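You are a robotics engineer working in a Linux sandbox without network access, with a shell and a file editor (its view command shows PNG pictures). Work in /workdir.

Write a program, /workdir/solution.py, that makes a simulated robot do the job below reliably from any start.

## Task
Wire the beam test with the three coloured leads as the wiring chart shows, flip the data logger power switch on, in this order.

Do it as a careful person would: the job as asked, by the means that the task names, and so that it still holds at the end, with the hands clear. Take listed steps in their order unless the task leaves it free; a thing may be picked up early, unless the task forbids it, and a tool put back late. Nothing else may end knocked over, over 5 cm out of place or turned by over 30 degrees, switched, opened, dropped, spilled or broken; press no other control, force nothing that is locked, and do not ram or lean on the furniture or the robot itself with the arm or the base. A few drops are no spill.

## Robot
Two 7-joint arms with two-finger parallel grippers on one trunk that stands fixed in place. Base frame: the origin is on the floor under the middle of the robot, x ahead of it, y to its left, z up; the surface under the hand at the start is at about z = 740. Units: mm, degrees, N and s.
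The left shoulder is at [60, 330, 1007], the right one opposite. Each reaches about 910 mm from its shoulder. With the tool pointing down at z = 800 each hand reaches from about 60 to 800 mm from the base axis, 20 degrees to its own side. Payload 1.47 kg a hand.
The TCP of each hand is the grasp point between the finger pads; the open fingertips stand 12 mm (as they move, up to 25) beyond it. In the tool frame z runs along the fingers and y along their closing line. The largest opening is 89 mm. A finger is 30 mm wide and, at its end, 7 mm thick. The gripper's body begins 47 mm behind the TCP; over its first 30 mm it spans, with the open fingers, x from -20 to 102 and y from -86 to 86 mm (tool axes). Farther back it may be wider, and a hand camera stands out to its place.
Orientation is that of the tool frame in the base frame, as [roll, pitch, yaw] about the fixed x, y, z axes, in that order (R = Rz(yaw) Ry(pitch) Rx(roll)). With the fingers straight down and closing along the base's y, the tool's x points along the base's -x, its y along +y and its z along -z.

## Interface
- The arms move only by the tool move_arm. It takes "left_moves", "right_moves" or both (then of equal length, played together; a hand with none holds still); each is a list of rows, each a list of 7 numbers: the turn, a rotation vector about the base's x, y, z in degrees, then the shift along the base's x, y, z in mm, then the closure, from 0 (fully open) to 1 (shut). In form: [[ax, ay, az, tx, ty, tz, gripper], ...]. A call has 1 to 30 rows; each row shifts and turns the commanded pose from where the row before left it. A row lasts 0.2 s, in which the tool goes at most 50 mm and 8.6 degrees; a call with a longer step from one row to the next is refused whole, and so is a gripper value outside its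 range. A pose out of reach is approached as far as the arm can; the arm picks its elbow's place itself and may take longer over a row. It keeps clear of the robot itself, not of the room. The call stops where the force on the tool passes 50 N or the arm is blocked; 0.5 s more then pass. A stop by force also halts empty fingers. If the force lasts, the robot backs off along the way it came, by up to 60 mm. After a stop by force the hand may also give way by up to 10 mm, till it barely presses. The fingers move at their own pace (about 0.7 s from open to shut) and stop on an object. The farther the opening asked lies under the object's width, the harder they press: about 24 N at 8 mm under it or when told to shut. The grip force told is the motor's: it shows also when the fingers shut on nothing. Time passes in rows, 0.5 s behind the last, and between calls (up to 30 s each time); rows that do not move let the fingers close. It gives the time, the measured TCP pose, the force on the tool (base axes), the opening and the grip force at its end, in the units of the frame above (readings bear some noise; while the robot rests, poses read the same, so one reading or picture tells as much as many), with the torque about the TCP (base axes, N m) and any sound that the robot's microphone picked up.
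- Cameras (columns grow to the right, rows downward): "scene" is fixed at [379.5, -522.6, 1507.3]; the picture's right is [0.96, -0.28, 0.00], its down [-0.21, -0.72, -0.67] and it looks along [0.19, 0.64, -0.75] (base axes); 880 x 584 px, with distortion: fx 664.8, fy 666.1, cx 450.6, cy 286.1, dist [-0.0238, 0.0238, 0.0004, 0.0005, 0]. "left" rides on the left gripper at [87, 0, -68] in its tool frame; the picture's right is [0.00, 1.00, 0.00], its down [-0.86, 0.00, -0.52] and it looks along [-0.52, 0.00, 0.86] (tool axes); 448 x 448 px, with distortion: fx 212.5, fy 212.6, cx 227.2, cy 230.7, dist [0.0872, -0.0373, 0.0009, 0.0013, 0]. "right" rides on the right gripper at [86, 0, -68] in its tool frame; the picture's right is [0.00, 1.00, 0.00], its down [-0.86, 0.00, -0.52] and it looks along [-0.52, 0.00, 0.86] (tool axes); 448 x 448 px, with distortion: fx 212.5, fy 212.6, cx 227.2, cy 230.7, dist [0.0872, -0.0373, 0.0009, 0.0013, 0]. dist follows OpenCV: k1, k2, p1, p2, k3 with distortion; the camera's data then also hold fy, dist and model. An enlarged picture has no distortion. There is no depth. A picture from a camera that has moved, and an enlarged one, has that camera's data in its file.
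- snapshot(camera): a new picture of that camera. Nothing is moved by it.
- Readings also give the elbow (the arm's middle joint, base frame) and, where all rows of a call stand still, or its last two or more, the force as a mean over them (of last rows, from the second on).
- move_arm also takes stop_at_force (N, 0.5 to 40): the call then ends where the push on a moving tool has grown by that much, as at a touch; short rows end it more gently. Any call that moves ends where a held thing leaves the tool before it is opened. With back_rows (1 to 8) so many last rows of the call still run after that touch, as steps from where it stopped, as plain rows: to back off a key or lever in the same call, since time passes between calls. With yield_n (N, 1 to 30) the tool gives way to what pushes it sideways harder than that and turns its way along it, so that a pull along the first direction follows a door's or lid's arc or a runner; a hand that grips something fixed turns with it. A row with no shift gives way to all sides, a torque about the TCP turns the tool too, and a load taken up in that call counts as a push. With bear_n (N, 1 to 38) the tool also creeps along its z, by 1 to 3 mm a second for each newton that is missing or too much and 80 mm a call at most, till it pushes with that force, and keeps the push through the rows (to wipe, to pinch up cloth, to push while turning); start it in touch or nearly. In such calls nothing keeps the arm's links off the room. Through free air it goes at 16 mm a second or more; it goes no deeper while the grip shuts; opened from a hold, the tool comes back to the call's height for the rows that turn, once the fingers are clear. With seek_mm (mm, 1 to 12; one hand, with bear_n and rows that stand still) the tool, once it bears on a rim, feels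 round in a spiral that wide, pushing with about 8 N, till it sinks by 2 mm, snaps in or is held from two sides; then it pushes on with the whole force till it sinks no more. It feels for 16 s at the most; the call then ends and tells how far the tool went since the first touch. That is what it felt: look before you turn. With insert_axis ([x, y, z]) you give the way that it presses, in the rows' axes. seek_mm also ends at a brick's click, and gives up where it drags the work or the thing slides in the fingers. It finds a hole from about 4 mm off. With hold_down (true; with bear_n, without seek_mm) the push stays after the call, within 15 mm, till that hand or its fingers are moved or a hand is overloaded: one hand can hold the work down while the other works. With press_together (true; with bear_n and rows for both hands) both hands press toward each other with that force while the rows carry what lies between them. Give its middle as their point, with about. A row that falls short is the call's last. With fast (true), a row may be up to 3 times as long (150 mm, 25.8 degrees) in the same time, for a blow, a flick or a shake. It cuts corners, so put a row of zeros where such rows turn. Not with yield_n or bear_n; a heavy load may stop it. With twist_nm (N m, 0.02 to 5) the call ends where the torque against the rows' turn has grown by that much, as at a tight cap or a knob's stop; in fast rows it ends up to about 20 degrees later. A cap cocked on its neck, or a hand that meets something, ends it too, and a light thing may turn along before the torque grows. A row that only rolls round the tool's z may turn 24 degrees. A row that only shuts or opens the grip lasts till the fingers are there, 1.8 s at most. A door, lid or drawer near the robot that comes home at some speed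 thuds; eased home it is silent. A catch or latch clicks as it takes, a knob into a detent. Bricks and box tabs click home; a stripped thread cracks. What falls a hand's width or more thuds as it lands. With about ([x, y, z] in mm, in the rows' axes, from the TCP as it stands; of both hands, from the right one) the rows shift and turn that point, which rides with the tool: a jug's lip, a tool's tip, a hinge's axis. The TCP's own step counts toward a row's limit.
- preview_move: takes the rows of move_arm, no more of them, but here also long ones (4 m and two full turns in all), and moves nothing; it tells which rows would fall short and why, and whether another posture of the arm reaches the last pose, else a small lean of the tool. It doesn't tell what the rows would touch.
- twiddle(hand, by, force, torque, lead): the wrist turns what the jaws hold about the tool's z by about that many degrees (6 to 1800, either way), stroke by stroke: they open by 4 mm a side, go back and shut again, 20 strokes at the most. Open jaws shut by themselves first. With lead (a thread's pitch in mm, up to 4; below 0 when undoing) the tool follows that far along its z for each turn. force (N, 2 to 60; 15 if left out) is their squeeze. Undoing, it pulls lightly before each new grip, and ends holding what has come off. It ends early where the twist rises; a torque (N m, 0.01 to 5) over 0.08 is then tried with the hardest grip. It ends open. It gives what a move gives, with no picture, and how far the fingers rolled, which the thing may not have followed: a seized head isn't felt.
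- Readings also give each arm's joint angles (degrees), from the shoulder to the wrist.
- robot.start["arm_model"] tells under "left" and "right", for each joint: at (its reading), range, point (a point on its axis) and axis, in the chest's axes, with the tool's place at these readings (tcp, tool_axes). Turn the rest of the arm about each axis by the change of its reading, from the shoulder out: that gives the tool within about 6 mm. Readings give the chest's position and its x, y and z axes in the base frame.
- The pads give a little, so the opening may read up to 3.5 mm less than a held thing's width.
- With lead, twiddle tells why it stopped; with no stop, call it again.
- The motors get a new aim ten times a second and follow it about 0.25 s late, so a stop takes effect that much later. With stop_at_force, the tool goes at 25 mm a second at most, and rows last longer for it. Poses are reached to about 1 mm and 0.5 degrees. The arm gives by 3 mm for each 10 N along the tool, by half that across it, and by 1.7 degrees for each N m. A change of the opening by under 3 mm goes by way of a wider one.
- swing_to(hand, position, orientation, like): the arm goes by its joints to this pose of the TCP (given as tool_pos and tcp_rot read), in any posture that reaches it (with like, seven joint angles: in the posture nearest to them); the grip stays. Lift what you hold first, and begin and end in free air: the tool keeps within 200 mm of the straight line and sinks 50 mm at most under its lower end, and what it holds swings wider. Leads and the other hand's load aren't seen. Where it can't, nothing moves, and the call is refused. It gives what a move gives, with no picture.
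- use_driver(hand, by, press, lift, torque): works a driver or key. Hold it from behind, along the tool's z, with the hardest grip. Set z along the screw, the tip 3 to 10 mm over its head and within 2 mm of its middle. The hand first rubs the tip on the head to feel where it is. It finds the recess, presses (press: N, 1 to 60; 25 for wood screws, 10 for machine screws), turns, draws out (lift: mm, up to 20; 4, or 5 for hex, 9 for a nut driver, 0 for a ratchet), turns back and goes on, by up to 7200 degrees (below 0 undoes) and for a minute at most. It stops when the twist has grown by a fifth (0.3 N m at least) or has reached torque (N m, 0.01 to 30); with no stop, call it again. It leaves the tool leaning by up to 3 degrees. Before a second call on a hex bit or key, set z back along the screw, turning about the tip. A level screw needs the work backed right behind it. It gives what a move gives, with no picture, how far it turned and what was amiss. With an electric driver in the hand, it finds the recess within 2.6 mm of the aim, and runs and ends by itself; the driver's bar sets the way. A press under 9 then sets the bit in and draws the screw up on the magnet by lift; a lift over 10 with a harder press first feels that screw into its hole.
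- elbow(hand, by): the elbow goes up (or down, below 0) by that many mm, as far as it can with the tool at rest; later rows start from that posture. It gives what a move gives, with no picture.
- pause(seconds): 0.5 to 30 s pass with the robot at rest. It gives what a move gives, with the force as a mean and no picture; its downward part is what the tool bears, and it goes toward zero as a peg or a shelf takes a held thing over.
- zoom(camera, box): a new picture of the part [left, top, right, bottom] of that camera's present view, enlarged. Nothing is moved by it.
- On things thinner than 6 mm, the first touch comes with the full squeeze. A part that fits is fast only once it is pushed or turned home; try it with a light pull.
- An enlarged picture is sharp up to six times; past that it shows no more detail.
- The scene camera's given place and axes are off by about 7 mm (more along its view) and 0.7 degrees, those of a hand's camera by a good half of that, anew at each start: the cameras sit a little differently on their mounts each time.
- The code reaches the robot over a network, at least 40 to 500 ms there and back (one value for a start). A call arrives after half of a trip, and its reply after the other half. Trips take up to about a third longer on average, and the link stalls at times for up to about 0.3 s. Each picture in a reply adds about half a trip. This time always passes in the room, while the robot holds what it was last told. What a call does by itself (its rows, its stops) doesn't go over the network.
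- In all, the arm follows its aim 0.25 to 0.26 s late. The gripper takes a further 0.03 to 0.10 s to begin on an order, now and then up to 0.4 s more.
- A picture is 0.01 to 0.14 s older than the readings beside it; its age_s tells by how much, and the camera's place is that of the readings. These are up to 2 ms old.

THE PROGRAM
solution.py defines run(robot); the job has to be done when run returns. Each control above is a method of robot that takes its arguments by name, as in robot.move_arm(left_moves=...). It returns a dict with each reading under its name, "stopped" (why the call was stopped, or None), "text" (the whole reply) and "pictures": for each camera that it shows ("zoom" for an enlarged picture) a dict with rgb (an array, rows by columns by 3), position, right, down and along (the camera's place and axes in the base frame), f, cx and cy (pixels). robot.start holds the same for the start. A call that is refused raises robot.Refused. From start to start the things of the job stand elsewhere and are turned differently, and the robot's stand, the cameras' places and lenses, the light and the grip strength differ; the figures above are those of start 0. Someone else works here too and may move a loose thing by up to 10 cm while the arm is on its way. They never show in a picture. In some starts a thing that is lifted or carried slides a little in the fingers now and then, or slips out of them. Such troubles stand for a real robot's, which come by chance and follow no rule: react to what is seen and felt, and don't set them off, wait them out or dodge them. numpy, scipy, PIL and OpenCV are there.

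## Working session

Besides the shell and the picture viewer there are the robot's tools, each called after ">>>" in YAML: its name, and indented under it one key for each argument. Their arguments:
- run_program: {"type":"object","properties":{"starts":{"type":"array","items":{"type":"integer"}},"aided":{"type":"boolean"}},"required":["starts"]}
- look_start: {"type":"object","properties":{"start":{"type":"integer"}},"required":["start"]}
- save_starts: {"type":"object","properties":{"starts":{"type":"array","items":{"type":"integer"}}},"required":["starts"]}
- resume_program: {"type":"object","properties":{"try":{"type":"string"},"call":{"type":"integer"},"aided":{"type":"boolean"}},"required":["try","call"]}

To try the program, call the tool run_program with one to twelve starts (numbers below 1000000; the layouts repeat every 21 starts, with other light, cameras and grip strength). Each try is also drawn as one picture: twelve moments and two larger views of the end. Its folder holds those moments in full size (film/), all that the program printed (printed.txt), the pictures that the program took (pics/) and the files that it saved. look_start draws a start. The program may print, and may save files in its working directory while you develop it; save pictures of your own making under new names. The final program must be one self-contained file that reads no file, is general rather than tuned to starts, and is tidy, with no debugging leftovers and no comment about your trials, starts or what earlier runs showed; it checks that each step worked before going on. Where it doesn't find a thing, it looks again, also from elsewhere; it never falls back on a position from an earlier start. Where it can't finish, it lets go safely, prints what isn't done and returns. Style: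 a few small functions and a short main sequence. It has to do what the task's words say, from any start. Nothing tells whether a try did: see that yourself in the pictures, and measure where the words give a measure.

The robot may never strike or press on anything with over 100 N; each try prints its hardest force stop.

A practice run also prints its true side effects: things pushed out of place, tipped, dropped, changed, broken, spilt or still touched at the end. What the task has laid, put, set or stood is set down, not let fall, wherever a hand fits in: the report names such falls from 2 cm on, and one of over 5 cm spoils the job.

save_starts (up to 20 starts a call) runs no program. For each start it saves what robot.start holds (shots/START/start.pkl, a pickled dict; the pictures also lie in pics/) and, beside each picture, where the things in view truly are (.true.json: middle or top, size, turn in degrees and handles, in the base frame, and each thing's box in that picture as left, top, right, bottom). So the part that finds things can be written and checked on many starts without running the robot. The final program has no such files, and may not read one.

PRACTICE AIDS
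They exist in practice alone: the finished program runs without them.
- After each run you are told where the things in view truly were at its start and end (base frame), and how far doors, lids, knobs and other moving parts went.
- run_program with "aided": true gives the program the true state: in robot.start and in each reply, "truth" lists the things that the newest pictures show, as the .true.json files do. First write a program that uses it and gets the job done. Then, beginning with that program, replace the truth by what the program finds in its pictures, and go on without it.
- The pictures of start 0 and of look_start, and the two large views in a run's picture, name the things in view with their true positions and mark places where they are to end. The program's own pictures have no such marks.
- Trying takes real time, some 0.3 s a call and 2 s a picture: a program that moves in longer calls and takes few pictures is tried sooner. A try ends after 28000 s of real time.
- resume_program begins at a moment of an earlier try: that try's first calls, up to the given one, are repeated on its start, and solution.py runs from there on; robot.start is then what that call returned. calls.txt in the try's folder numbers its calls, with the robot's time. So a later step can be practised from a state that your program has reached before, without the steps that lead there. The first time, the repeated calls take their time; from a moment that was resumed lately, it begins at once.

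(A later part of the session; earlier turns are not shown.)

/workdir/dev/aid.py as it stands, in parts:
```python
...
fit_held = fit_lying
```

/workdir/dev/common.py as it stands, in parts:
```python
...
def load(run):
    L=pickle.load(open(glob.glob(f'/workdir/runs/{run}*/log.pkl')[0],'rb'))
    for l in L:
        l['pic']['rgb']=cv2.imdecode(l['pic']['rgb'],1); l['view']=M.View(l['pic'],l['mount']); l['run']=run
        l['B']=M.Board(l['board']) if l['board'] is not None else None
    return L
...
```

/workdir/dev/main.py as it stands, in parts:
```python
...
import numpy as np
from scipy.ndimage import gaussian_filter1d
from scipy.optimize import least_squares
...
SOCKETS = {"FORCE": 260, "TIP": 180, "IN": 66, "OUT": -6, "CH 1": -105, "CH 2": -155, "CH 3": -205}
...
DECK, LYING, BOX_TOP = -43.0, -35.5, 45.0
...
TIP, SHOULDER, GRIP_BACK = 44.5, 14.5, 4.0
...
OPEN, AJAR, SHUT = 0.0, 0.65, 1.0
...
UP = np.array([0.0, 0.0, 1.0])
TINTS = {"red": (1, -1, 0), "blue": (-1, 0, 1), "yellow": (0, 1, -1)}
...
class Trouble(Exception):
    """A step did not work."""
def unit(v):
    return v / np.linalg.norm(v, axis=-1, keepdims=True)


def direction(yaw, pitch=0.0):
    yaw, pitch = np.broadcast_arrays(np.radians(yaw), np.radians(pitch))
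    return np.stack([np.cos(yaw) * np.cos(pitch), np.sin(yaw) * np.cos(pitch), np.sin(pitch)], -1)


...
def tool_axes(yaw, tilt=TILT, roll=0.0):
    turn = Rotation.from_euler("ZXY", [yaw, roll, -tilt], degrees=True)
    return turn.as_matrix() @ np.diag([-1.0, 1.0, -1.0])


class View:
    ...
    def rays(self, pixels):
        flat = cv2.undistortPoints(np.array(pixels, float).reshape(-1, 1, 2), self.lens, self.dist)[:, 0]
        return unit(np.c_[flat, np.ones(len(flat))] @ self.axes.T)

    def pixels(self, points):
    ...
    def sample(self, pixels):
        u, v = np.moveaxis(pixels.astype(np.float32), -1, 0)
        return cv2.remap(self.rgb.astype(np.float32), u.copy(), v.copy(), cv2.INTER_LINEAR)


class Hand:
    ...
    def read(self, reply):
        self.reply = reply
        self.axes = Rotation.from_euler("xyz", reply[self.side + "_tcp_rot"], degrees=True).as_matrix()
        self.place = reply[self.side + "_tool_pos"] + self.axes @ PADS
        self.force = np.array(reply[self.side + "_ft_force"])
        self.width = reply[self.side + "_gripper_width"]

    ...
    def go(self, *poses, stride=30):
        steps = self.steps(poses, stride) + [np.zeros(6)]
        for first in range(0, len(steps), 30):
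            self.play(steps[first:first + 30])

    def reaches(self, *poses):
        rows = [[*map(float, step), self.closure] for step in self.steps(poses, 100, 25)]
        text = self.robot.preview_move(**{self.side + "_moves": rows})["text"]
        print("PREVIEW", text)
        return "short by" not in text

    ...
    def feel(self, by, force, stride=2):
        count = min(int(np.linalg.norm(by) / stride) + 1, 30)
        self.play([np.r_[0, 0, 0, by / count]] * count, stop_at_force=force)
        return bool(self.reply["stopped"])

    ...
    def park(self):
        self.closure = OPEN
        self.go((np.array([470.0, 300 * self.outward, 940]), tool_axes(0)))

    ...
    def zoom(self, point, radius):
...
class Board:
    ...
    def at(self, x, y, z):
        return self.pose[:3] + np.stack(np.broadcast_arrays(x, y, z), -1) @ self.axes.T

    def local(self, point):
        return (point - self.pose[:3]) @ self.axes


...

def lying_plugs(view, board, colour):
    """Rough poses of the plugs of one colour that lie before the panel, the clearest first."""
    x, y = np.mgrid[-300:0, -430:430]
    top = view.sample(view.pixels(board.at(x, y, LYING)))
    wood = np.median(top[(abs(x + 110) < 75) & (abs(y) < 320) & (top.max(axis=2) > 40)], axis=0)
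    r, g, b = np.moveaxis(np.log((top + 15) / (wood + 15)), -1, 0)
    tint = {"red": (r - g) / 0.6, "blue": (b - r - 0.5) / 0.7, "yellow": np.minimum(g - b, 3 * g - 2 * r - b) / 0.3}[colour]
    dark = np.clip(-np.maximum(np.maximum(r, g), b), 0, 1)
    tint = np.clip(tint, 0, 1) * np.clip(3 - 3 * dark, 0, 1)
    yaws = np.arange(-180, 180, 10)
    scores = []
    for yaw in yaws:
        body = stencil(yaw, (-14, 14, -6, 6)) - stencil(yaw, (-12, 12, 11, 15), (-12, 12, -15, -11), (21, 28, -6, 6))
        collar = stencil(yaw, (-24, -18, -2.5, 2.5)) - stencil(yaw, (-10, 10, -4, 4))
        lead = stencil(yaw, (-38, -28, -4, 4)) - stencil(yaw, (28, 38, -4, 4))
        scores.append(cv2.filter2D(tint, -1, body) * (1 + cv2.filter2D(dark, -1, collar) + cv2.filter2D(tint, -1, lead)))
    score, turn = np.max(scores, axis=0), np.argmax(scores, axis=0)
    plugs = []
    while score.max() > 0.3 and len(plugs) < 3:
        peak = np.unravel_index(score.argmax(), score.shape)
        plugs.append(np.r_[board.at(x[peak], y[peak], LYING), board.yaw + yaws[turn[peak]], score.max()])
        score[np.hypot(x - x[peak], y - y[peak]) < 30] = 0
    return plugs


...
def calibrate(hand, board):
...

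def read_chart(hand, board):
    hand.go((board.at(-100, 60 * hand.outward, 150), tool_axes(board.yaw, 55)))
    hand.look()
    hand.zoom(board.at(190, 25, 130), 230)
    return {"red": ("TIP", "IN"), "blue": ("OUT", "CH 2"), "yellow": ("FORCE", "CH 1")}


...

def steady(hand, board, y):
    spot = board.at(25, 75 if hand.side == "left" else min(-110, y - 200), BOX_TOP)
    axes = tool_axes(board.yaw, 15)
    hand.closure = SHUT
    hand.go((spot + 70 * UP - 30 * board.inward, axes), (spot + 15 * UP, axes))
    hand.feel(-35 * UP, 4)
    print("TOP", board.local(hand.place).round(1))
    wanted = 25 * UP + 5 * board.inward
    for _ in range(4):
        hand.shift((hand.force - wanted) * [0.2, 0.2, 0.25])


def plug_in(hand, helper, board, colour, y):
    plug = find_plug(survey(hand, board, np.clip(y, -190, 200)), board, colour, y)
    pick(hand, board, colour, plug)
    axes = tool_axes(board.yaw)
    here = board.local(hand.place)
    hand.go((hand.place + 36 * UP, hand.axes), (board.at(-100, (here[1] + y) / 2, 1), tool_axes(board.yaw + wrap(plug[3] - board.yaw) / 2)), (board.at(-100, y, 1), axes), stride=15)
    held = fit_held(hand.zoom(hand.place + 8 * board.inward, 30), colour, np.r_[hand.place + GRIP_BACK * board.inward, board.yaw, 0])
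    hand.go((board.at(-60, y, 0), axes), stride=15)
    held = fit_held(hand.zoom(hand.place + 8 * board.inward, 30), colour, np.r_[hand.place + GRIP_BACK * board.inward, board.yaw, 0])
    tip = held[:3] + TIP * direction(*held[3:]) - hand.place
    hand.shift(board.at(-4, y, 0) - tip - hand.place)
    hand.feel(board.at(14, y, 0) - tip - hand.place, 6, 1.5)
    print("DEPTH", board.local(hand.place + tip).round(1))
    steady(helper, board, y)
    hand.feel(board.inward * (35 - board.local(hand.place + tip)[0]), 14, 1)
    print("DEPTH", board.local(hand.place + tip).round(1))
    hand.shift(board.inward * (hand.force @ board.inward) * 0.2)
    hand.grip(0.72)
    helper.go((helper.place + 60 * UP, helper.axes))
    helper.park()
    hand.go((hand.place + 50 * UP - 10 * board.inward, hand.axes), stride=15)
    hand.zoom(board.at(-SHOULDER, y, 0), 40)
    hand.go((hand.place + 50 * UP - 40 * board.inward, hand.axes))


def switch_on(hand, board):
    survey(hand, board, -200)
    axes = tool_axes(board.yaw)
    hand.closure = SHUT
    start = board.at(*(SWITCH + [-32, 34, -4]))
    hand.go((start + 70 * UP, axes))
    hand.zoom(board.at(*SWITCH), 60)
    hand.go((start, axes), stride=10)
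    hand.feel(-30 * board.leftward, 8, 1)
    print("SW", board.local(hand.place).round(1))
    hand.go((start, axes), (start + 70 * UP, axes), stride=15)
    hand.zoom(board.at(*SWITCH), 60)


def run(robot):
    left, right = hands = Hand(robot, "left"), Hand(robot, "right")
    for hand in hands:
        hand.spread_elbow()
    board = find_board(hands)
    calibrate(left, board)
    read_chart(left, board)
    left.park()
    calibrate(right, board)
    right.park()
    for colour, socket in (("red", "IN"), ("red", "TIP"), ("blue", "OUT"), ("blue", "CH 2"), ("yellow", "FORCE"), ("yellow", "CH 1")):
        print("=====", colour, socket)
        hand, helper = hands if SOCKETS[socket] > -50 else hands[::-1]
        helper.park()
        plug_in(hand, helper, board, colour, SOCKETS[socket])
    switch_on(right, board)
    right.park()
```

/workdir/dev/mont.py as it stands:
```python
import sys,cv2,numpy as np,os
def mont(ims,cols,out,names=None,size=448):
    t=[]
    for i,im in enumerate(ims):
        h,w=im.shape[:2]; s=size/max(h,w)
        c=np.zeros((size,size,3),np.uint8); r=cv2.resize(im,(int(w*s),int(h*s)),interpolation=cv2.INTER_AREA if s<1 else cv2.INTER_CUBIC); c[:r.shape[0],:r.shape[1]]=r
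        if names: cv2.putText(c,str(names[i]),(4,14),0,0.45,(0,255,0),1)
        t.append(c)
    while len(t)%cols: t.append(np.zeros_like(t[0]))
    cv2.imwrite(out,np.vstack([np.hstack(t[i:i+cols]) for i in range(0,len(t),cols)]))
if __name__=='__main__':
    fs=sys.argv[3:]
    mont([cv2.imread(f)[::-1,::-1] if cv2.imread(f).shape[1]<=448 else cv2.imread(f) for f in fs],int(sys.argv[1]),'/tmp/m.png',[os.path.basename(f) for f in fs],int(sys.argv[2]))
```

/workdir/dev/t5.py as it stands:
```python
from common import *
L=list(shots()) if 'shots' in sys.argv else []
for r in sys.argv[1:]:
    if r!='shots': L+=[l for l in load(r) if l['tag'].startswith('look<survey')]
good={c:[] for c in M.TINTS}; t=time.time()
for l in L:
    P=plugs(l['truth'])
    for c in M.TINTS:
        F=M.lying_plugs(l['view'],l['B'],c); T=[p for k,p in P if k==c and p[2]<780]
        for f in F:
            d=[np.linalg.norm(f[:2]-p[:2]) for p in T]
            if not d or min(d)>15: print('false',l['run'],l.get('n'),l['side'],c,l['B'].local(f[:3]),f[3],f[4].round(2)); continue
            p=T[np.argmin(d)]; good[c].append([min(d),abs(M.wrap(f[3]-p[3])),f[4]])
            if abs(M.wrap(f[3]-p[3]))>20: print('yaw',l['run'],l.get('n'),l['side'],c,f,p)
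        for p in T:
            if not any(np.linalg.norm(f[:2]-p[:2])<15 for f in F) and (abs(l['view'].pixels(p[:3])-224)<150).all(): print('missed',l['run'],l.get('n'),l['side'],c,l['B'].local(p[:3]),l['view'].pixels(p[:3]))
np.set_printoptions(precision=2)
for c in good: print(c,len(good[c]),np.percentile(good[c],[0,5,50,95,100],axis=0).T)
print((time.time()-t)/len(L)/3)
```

View /tmp/m.png

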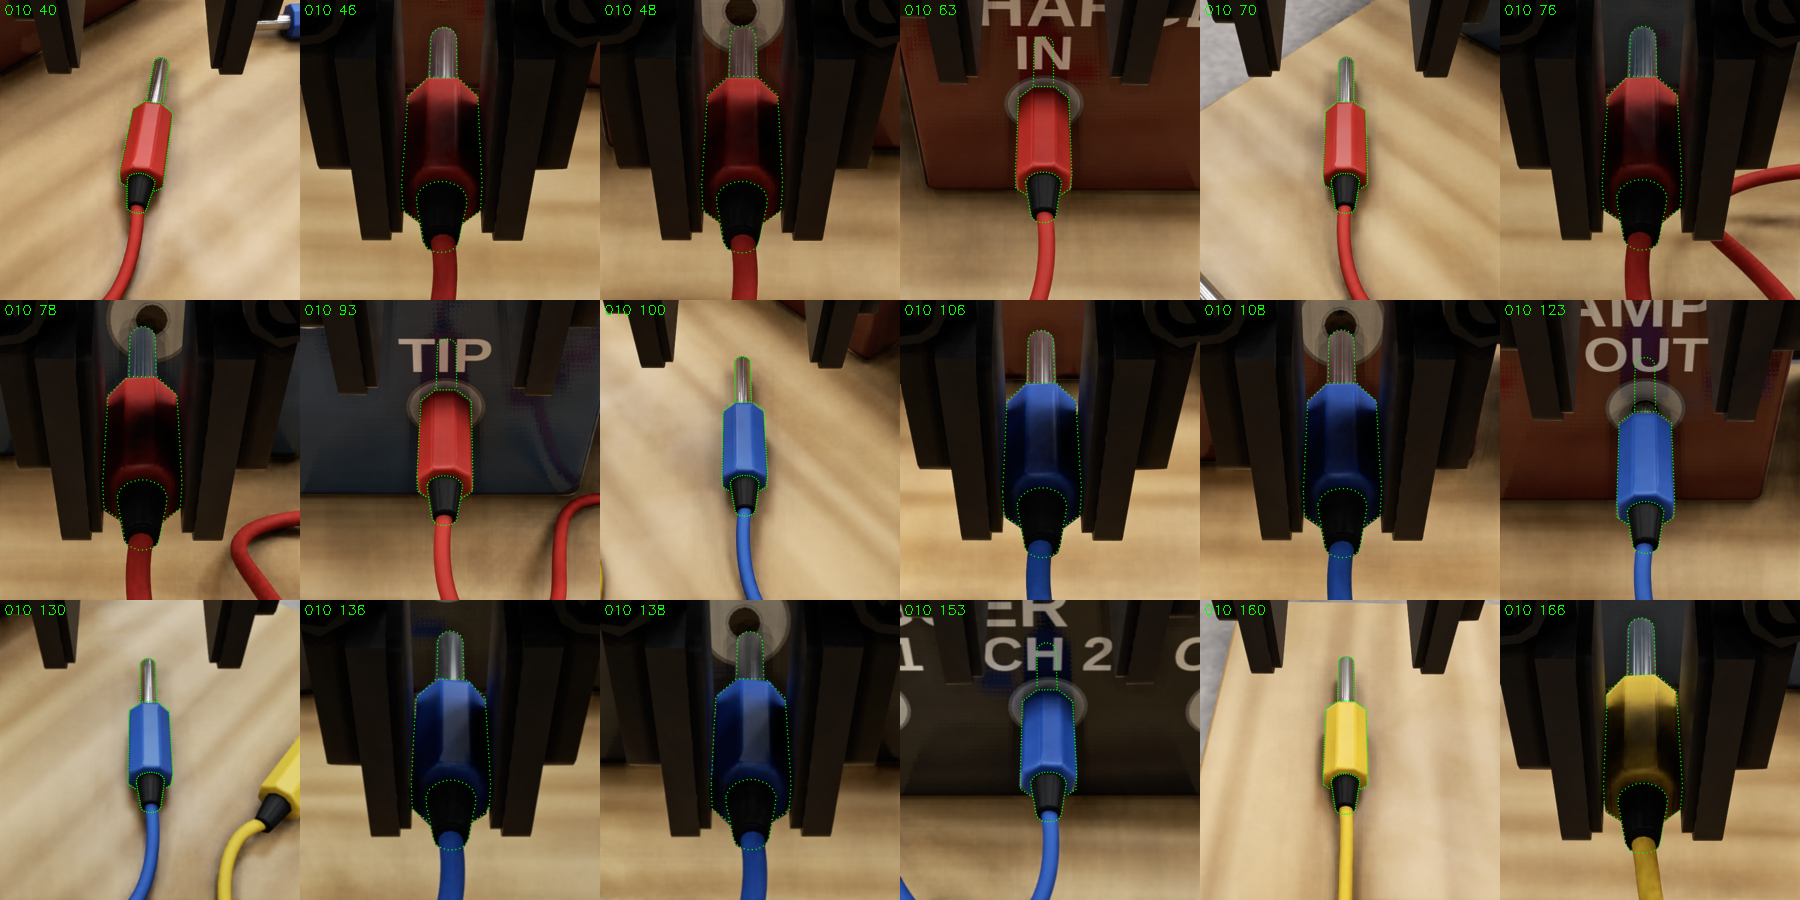

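```bash
cd /workdir/dev; cat > ed.py <<'EOF'
import re
def sub(name,new,path='/workdir/dev/main.py'):
    """replace top-level def/class `name` by new text"""
    s=open(path).read()
    m=re.search(r'^(def|class) %s\b.*?(?=^def |^class |\Z)'%name,s,re.S|re.M); assert m,name
    s=s[:m.start()]+(new.strip('\n')+'\n\n\n' if new.strip() else '')+s[m.end():]
    open(path,'w').write(s.rstrip('\n')+'\n')
def rep(a,b,path='/workdir/dev/main.py'):
    s=open(path).read(); assert s.count(a)==1,(s.count(a),a); open(path,'w').write(s.replace(a,b))
EOF
python3 - <<'EOF'
from ed import *
sub('stencil','''
def facing(tint, dark, middle):
    """The yaw of the plug at a spot of the top view: its black collar and its lead are behind it."""
    yaws = np.arange(-180, 180, 5)

    def mean(layer, along, across):
        along, across = (grid.ravel()[:, None, None] for grid in np.meshgrid(along, across))
        spots = middle + (along * direction(yaws) + across * direction(yaws + 90))[..., :2]
        return map_coordinates(layer, spots.T, order=1).mean(axis=1)

    body = mean(tint, range(-14, 15, 2), range(-6, 7, 2)) - mean(tint, range(-12, 13, 2), (-14, -11, 11, 14))
    collar = mean(dark, range(-24, -16), range(-3, 4)) - mean(dark, range(-40, -30), range(-2, 3))
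    lead = mean(tint, range(-38, -28), range(-5, 6)) - mean(tint, range(28, 38), range(-5, 6))
    return yaws[np.argmax(2 * body + collar + lead)]
''')
sub('lying_plugs','''
def lying_plugs(view, board, colour):
    """Rough poses of the plugs of one colour that lie before the panel."""
    x, y = np.mgrid[-300:-3, -430:430]
    top = view.sample(view.pixels(board.at(x, y, LYING)))
    wood = np.median(top[(abs(x + 110) < 75) & (abs(y) < 320) & (top.max(axis=2) > 40)], axis=0)
    r, g, b = np.moveaxis(np.log((top + 15) / (wood + 15)), -1, 0)
    tint = {"red": 0.5 * (r - g - 0.15), "blue": 0.4 * (b - r - 0.55), "yellow": np.minimum(g - b, 3 * g - 2 * r - b)}
    dark = np.clip(-np.maximum(np.maximum(r, g), b), 0, 1.5)
    tint = np.maximum(tint[colour], 0) * np.clip(3 - 3 * dark, 0, 1)
    thick = cv2.morphologyEx(tint, cv2.MORPH_OPEN, cv2.getStructuringElement(cv2.MORPH_ELLIPSE, (11, 11)))
    count, labels = cv2.connectedComponents((thick > max(0.12, 0.55 * thick.max())).astype(np.uint8))
    plugs = []
    for label in range(1, count):
        blob = labels == label
        if 180 < blob.sum() < 1300 and x[blob].mean() < -16:
            yaw = board.yaw + facing(tint / thick.max(), dark, np.argwhere(blob).mean(axis=0))
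            plugs.append(np.r_[board.at(x[blob].mean(), y[blob].mean(), LYING), yaw, thick[blob].max()])
    return plugs
''')
rep("import gaussian_filter1d","import gaussian_filter1d, map_coordinates")
sub('read_chart','''
def chart_rings(grey, radius):
    """Middles and strengths of the thin bright rings of about this radius in a picture."""
    def moved(angle, factor):
        shift = factor * radius * np.array([np.cos(angle), 0.9 * np.sin(angle)])
        return cv2.warpAffine(grey, np.c_[np.eye(2), -shift], grey.shape[::-1])

    ridges = [moved(a, 1) - (moved(a, 0.55) + moved(a, 1.45)) / 2 for a in np.radians(range(-30, 211, 30))]
    strength = (np.min(ridges, axis=0) + np.mean(ridges, axis=0)) / 2
    peaks = np.argwhere((strength == cv2.dilate(strength, np.ones((15, 15)))) & (strength > 2))
    peaks = peaks[np.argsort(-strength[tuple(peaks.T)])[:14]]
    return peaks[:, ::-1].astype(float), strength[tuple(peaks.T)]


def chart_sockets(view):
    """The row of socket symbols on the chart, from left to right, or None."""
    grey = cv2.GaussianBlur(view.rgb.min(axis=2).astype(np.float32), (0, 0), 0.6)
    best, clearest = None, 0
    for radius in 4.5 * 1.08 ** np.arange(13):
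        rings, strength = chart_rings(grey, radius)
        for a, b in combinations(rings, 2):
            along = unit(b - a)
            row = np.flatnonzero(abs((rings - a) @ [along[1], -along[0]]) < 2.5)[:len(SOCKETS)]
            if len(row) == len(SOCKETS) and strength[row].min() > max(clearest, 0.3 * strength.max()):
                best, clearest = rings[row], strength[row].min()
    return None if best is None else best[np.argsort(-view.rays(best)[:, 1])]


def chart_wiring(view):
    """For each lead the two sockets in which its line ends on the chart, or None."""
    rings = chart_sockets(view)
    if rings is None:
        return None
    around = view.sample(rings[:, None] + np.arange(-60, 0)[:, None] * [0.2, 1]).reshape(-1, 3)
    paper = np.median(around[around.min(axis=1) >= np.percentile(around.min(axis=1), 70)], axis=0)
    r, g, b = (view.sample(rings[:, None] + np.arange(-3, 1)[:, None] * [0, 1]).mean(axis=1) / paper).T
    tints = np.array([r - g, b - r, g - b, np.full(len(rings), 0.17)])
    ends = {colour: [name for name, k in zip(SOCKETS, tints.argmax(axis=0)) if k == index]
            for index, colour in enumerate(TINTS)}
    return ends if all(len(names) == 2 for names in ends.values()) else None


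def read_chart(hands, board):
    for y, height, radius in ((25, 140, 240), (60, 170, 290), (-30, 150, 290)):
        for hand in hands:
            hand.go((board.at(-100, y, height), tool_axes(board.yaw, 45)))
            wiring = chart_wiring(hand.zoom(board.at(190, y, 130), radius))
            hand.park()
            if wiring:
                return wiring
    raise Trouble("the wiring chart could not be read")
''')
sub('steady','''
def steady(hand, board, y):
    spot = board.at(25, 75 if hand.side == "left" else -10 if y > 170 else min(-110, y - 200), BOX_TOP)
    axes = tool_axes(board.yaw - 15 * hand.outward, 25)
    hand.closure = SHUT
    hand.go((spot + 70 * UP - 30 * board.inward, axes), (spot + 18 * UP, axes))
    hand.feel(-25 * UP, 4, 3)
    print("TOP", board.local(hand.place).round(1))
    wanted = 25 * UP + 7 * board.inward
    for _ in range(2):
        hand.shift((hand.force - wanted) * [0.3, 0.3, 0.6])
''')
rep("""    hand.feel(board.inward * (35 - board.local(hand.place + tip)[0]), 14, 1)
""","""    hand.feel(board.inward * (36 - board.local(hand.place + tip)[0]), 25, 2)
    if "snap" not in hand.reply["text"]:
        hand.feel(board.inward * 4, 10, 1)
""")
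rep("(hand.force @ board.inward) * 0.2","(hand.force @ board.inward) * 0.35")
rep("hand.place, 6, 1.5)","hand.place, 6, 2)")
rep("""    hand.go((board.at(-60, y, 0), axes), stride=15)
    held = fit_held(hand.zoom(hand.place + 8 * board.inward, 30), colour, np.r_[hand.place + GRIP_BACK * board.inward, board.yaw, 0])
""","""    hand.go((board.at(-58, y, 0), axes), stride=15)
""")
rep("hand.zoom(hand.place + 8 * board.inward, 30)","hand.zoom(hand.place + 10 * board.inward, 34)")
rep("[-32, 34, -4]","[-27, 34, -5]")
rep("hand.feel(-30 * board.leftward, 8, 1)","hand.feel(-30 * board.leftward, 8, 1.5)")
rep("hand.go((start, axes), (start + 70 * UP, axes), stride=15)","hand.go((hand.place - 22 * board.inward + 3 * board.leftward, axes), (start + 70 * UP - 22 * board.inward, axes), stride=10)")
rep("""    read_chart(left, board)
    left.park()
    calibrate(right, board)
    right.park()
""","""    left.park()
    calibrate(right, board)
    print(read_chart(hands[::-1], board))
""")
rep("""        print("PREVIEW", text)
        return "short by" not in text""","""        return "fall short" not in text""")
rep("        helper.park()\n        plug_in","        if helper.place[0] > 500:\n            helper.park()\n        plug_in")
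EOF
python3 t5.py shots 010 | tail -32; python3 -c "
from common import *
l=[l for l in load('010') if 'zoom<read' in l['tag']][0]
print(M.chart_sockets(l['view']).T,M.chart_wiring(l['view']))"
```

```text
false 12 None left red [-48.   39.6 -35.5] -55.0 0.15
missed 12 None left red [-60.6 288.8 -35.5] [133.2 301.7]
missed 12 None right blue [-65.6 -50.2 -35.5] [339.6 252.3]
missed 12 None right blue [ -69.5 -287.7  -35.5] [232.3 250.3]
missed 13 None left blue [-73.5 -52.3 -35.5] [177.1 255.3]
missed 13 None right blue [-73.5 -52.3 -35.5] [300.2 256.9]
missed 13 None right blue [ -68.6 -289.8  -35.5] [205.2 258.3]
false 15 None left red [-80.6 278.7 -35.5] 50.0 0.18
missed 15 None left red [-69.5 288.7 -35.5] [322.8 250.3]
missed 15 None left blue [-69.5 -51.3 -35.5] [159.4 250.3]
missed 15 None right blue [-69.5 -51.3 -35.5] [294.5 253.1]
missed 15 None right blue [ -68.5 -288.7  -35.5] [189.7 253.4]
missed 19 None right blue [ -68.5 -288.7  -35.5] [175.7 269.4]
missed 21 None left blue [-69.5 -51.3 -35.5] [141.7 253.8]
missed 21 None right blue [-69.5 -51.3 -35.5] [326.9 259.9]
missed 21 None right blue [ -68.5 -288.7  -35.5] [219.1 259.8]
false 42 None left red [-83.7 283.3 -35.5] 40.0 0.25
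missed 42 None left red [-69.5 288.7 -35.5] [319.5 271.5]
missed 42 None left blue [ -68.5 -288.7  -35.5] [ 74.7 273. ]
missed 42 None left yellow [-145.  -235.5  -35.5] [ 87.3 246.1]
false 010 127 right red [-18.9 112.6 -35.5] -10.042304021004897 0.28
false 010 187 right red [-19.4 166.1 -35.5] -70.07254376621013 0.15
red 67 [[ 0.93  1.6   3.99 11.72 14.41]
 [ 0.    1.    2.    7.    8.  ]
 [ 0.17  0.2   0.26  0.31  0.35]]
blue 47 [[ 0.8   1.3   4.75  7.66 13.27]
 [ 1.    1.    2.    7.    7.  ]
 [ 0.13  0.14  0.18  0.23  0.26]]
yellow 78 [[ 0.77  1.09  4.28 12.12 14.38]
 [ 0.    0.    0.02  5.   10.  ]
 [ 0.26  0.3   0.4   0.49  0.56]]
0.03751668352069277
[[392. 340. 266. 219. 154. 122.  89.]
 [195. 195. 194. 194. 193. 194. 193.]] {'red': ['TIP', 'IN'], 'blue': ['OUT', 'CH 2'], 'yellow': ['FORCE', 'CH 1']}
```

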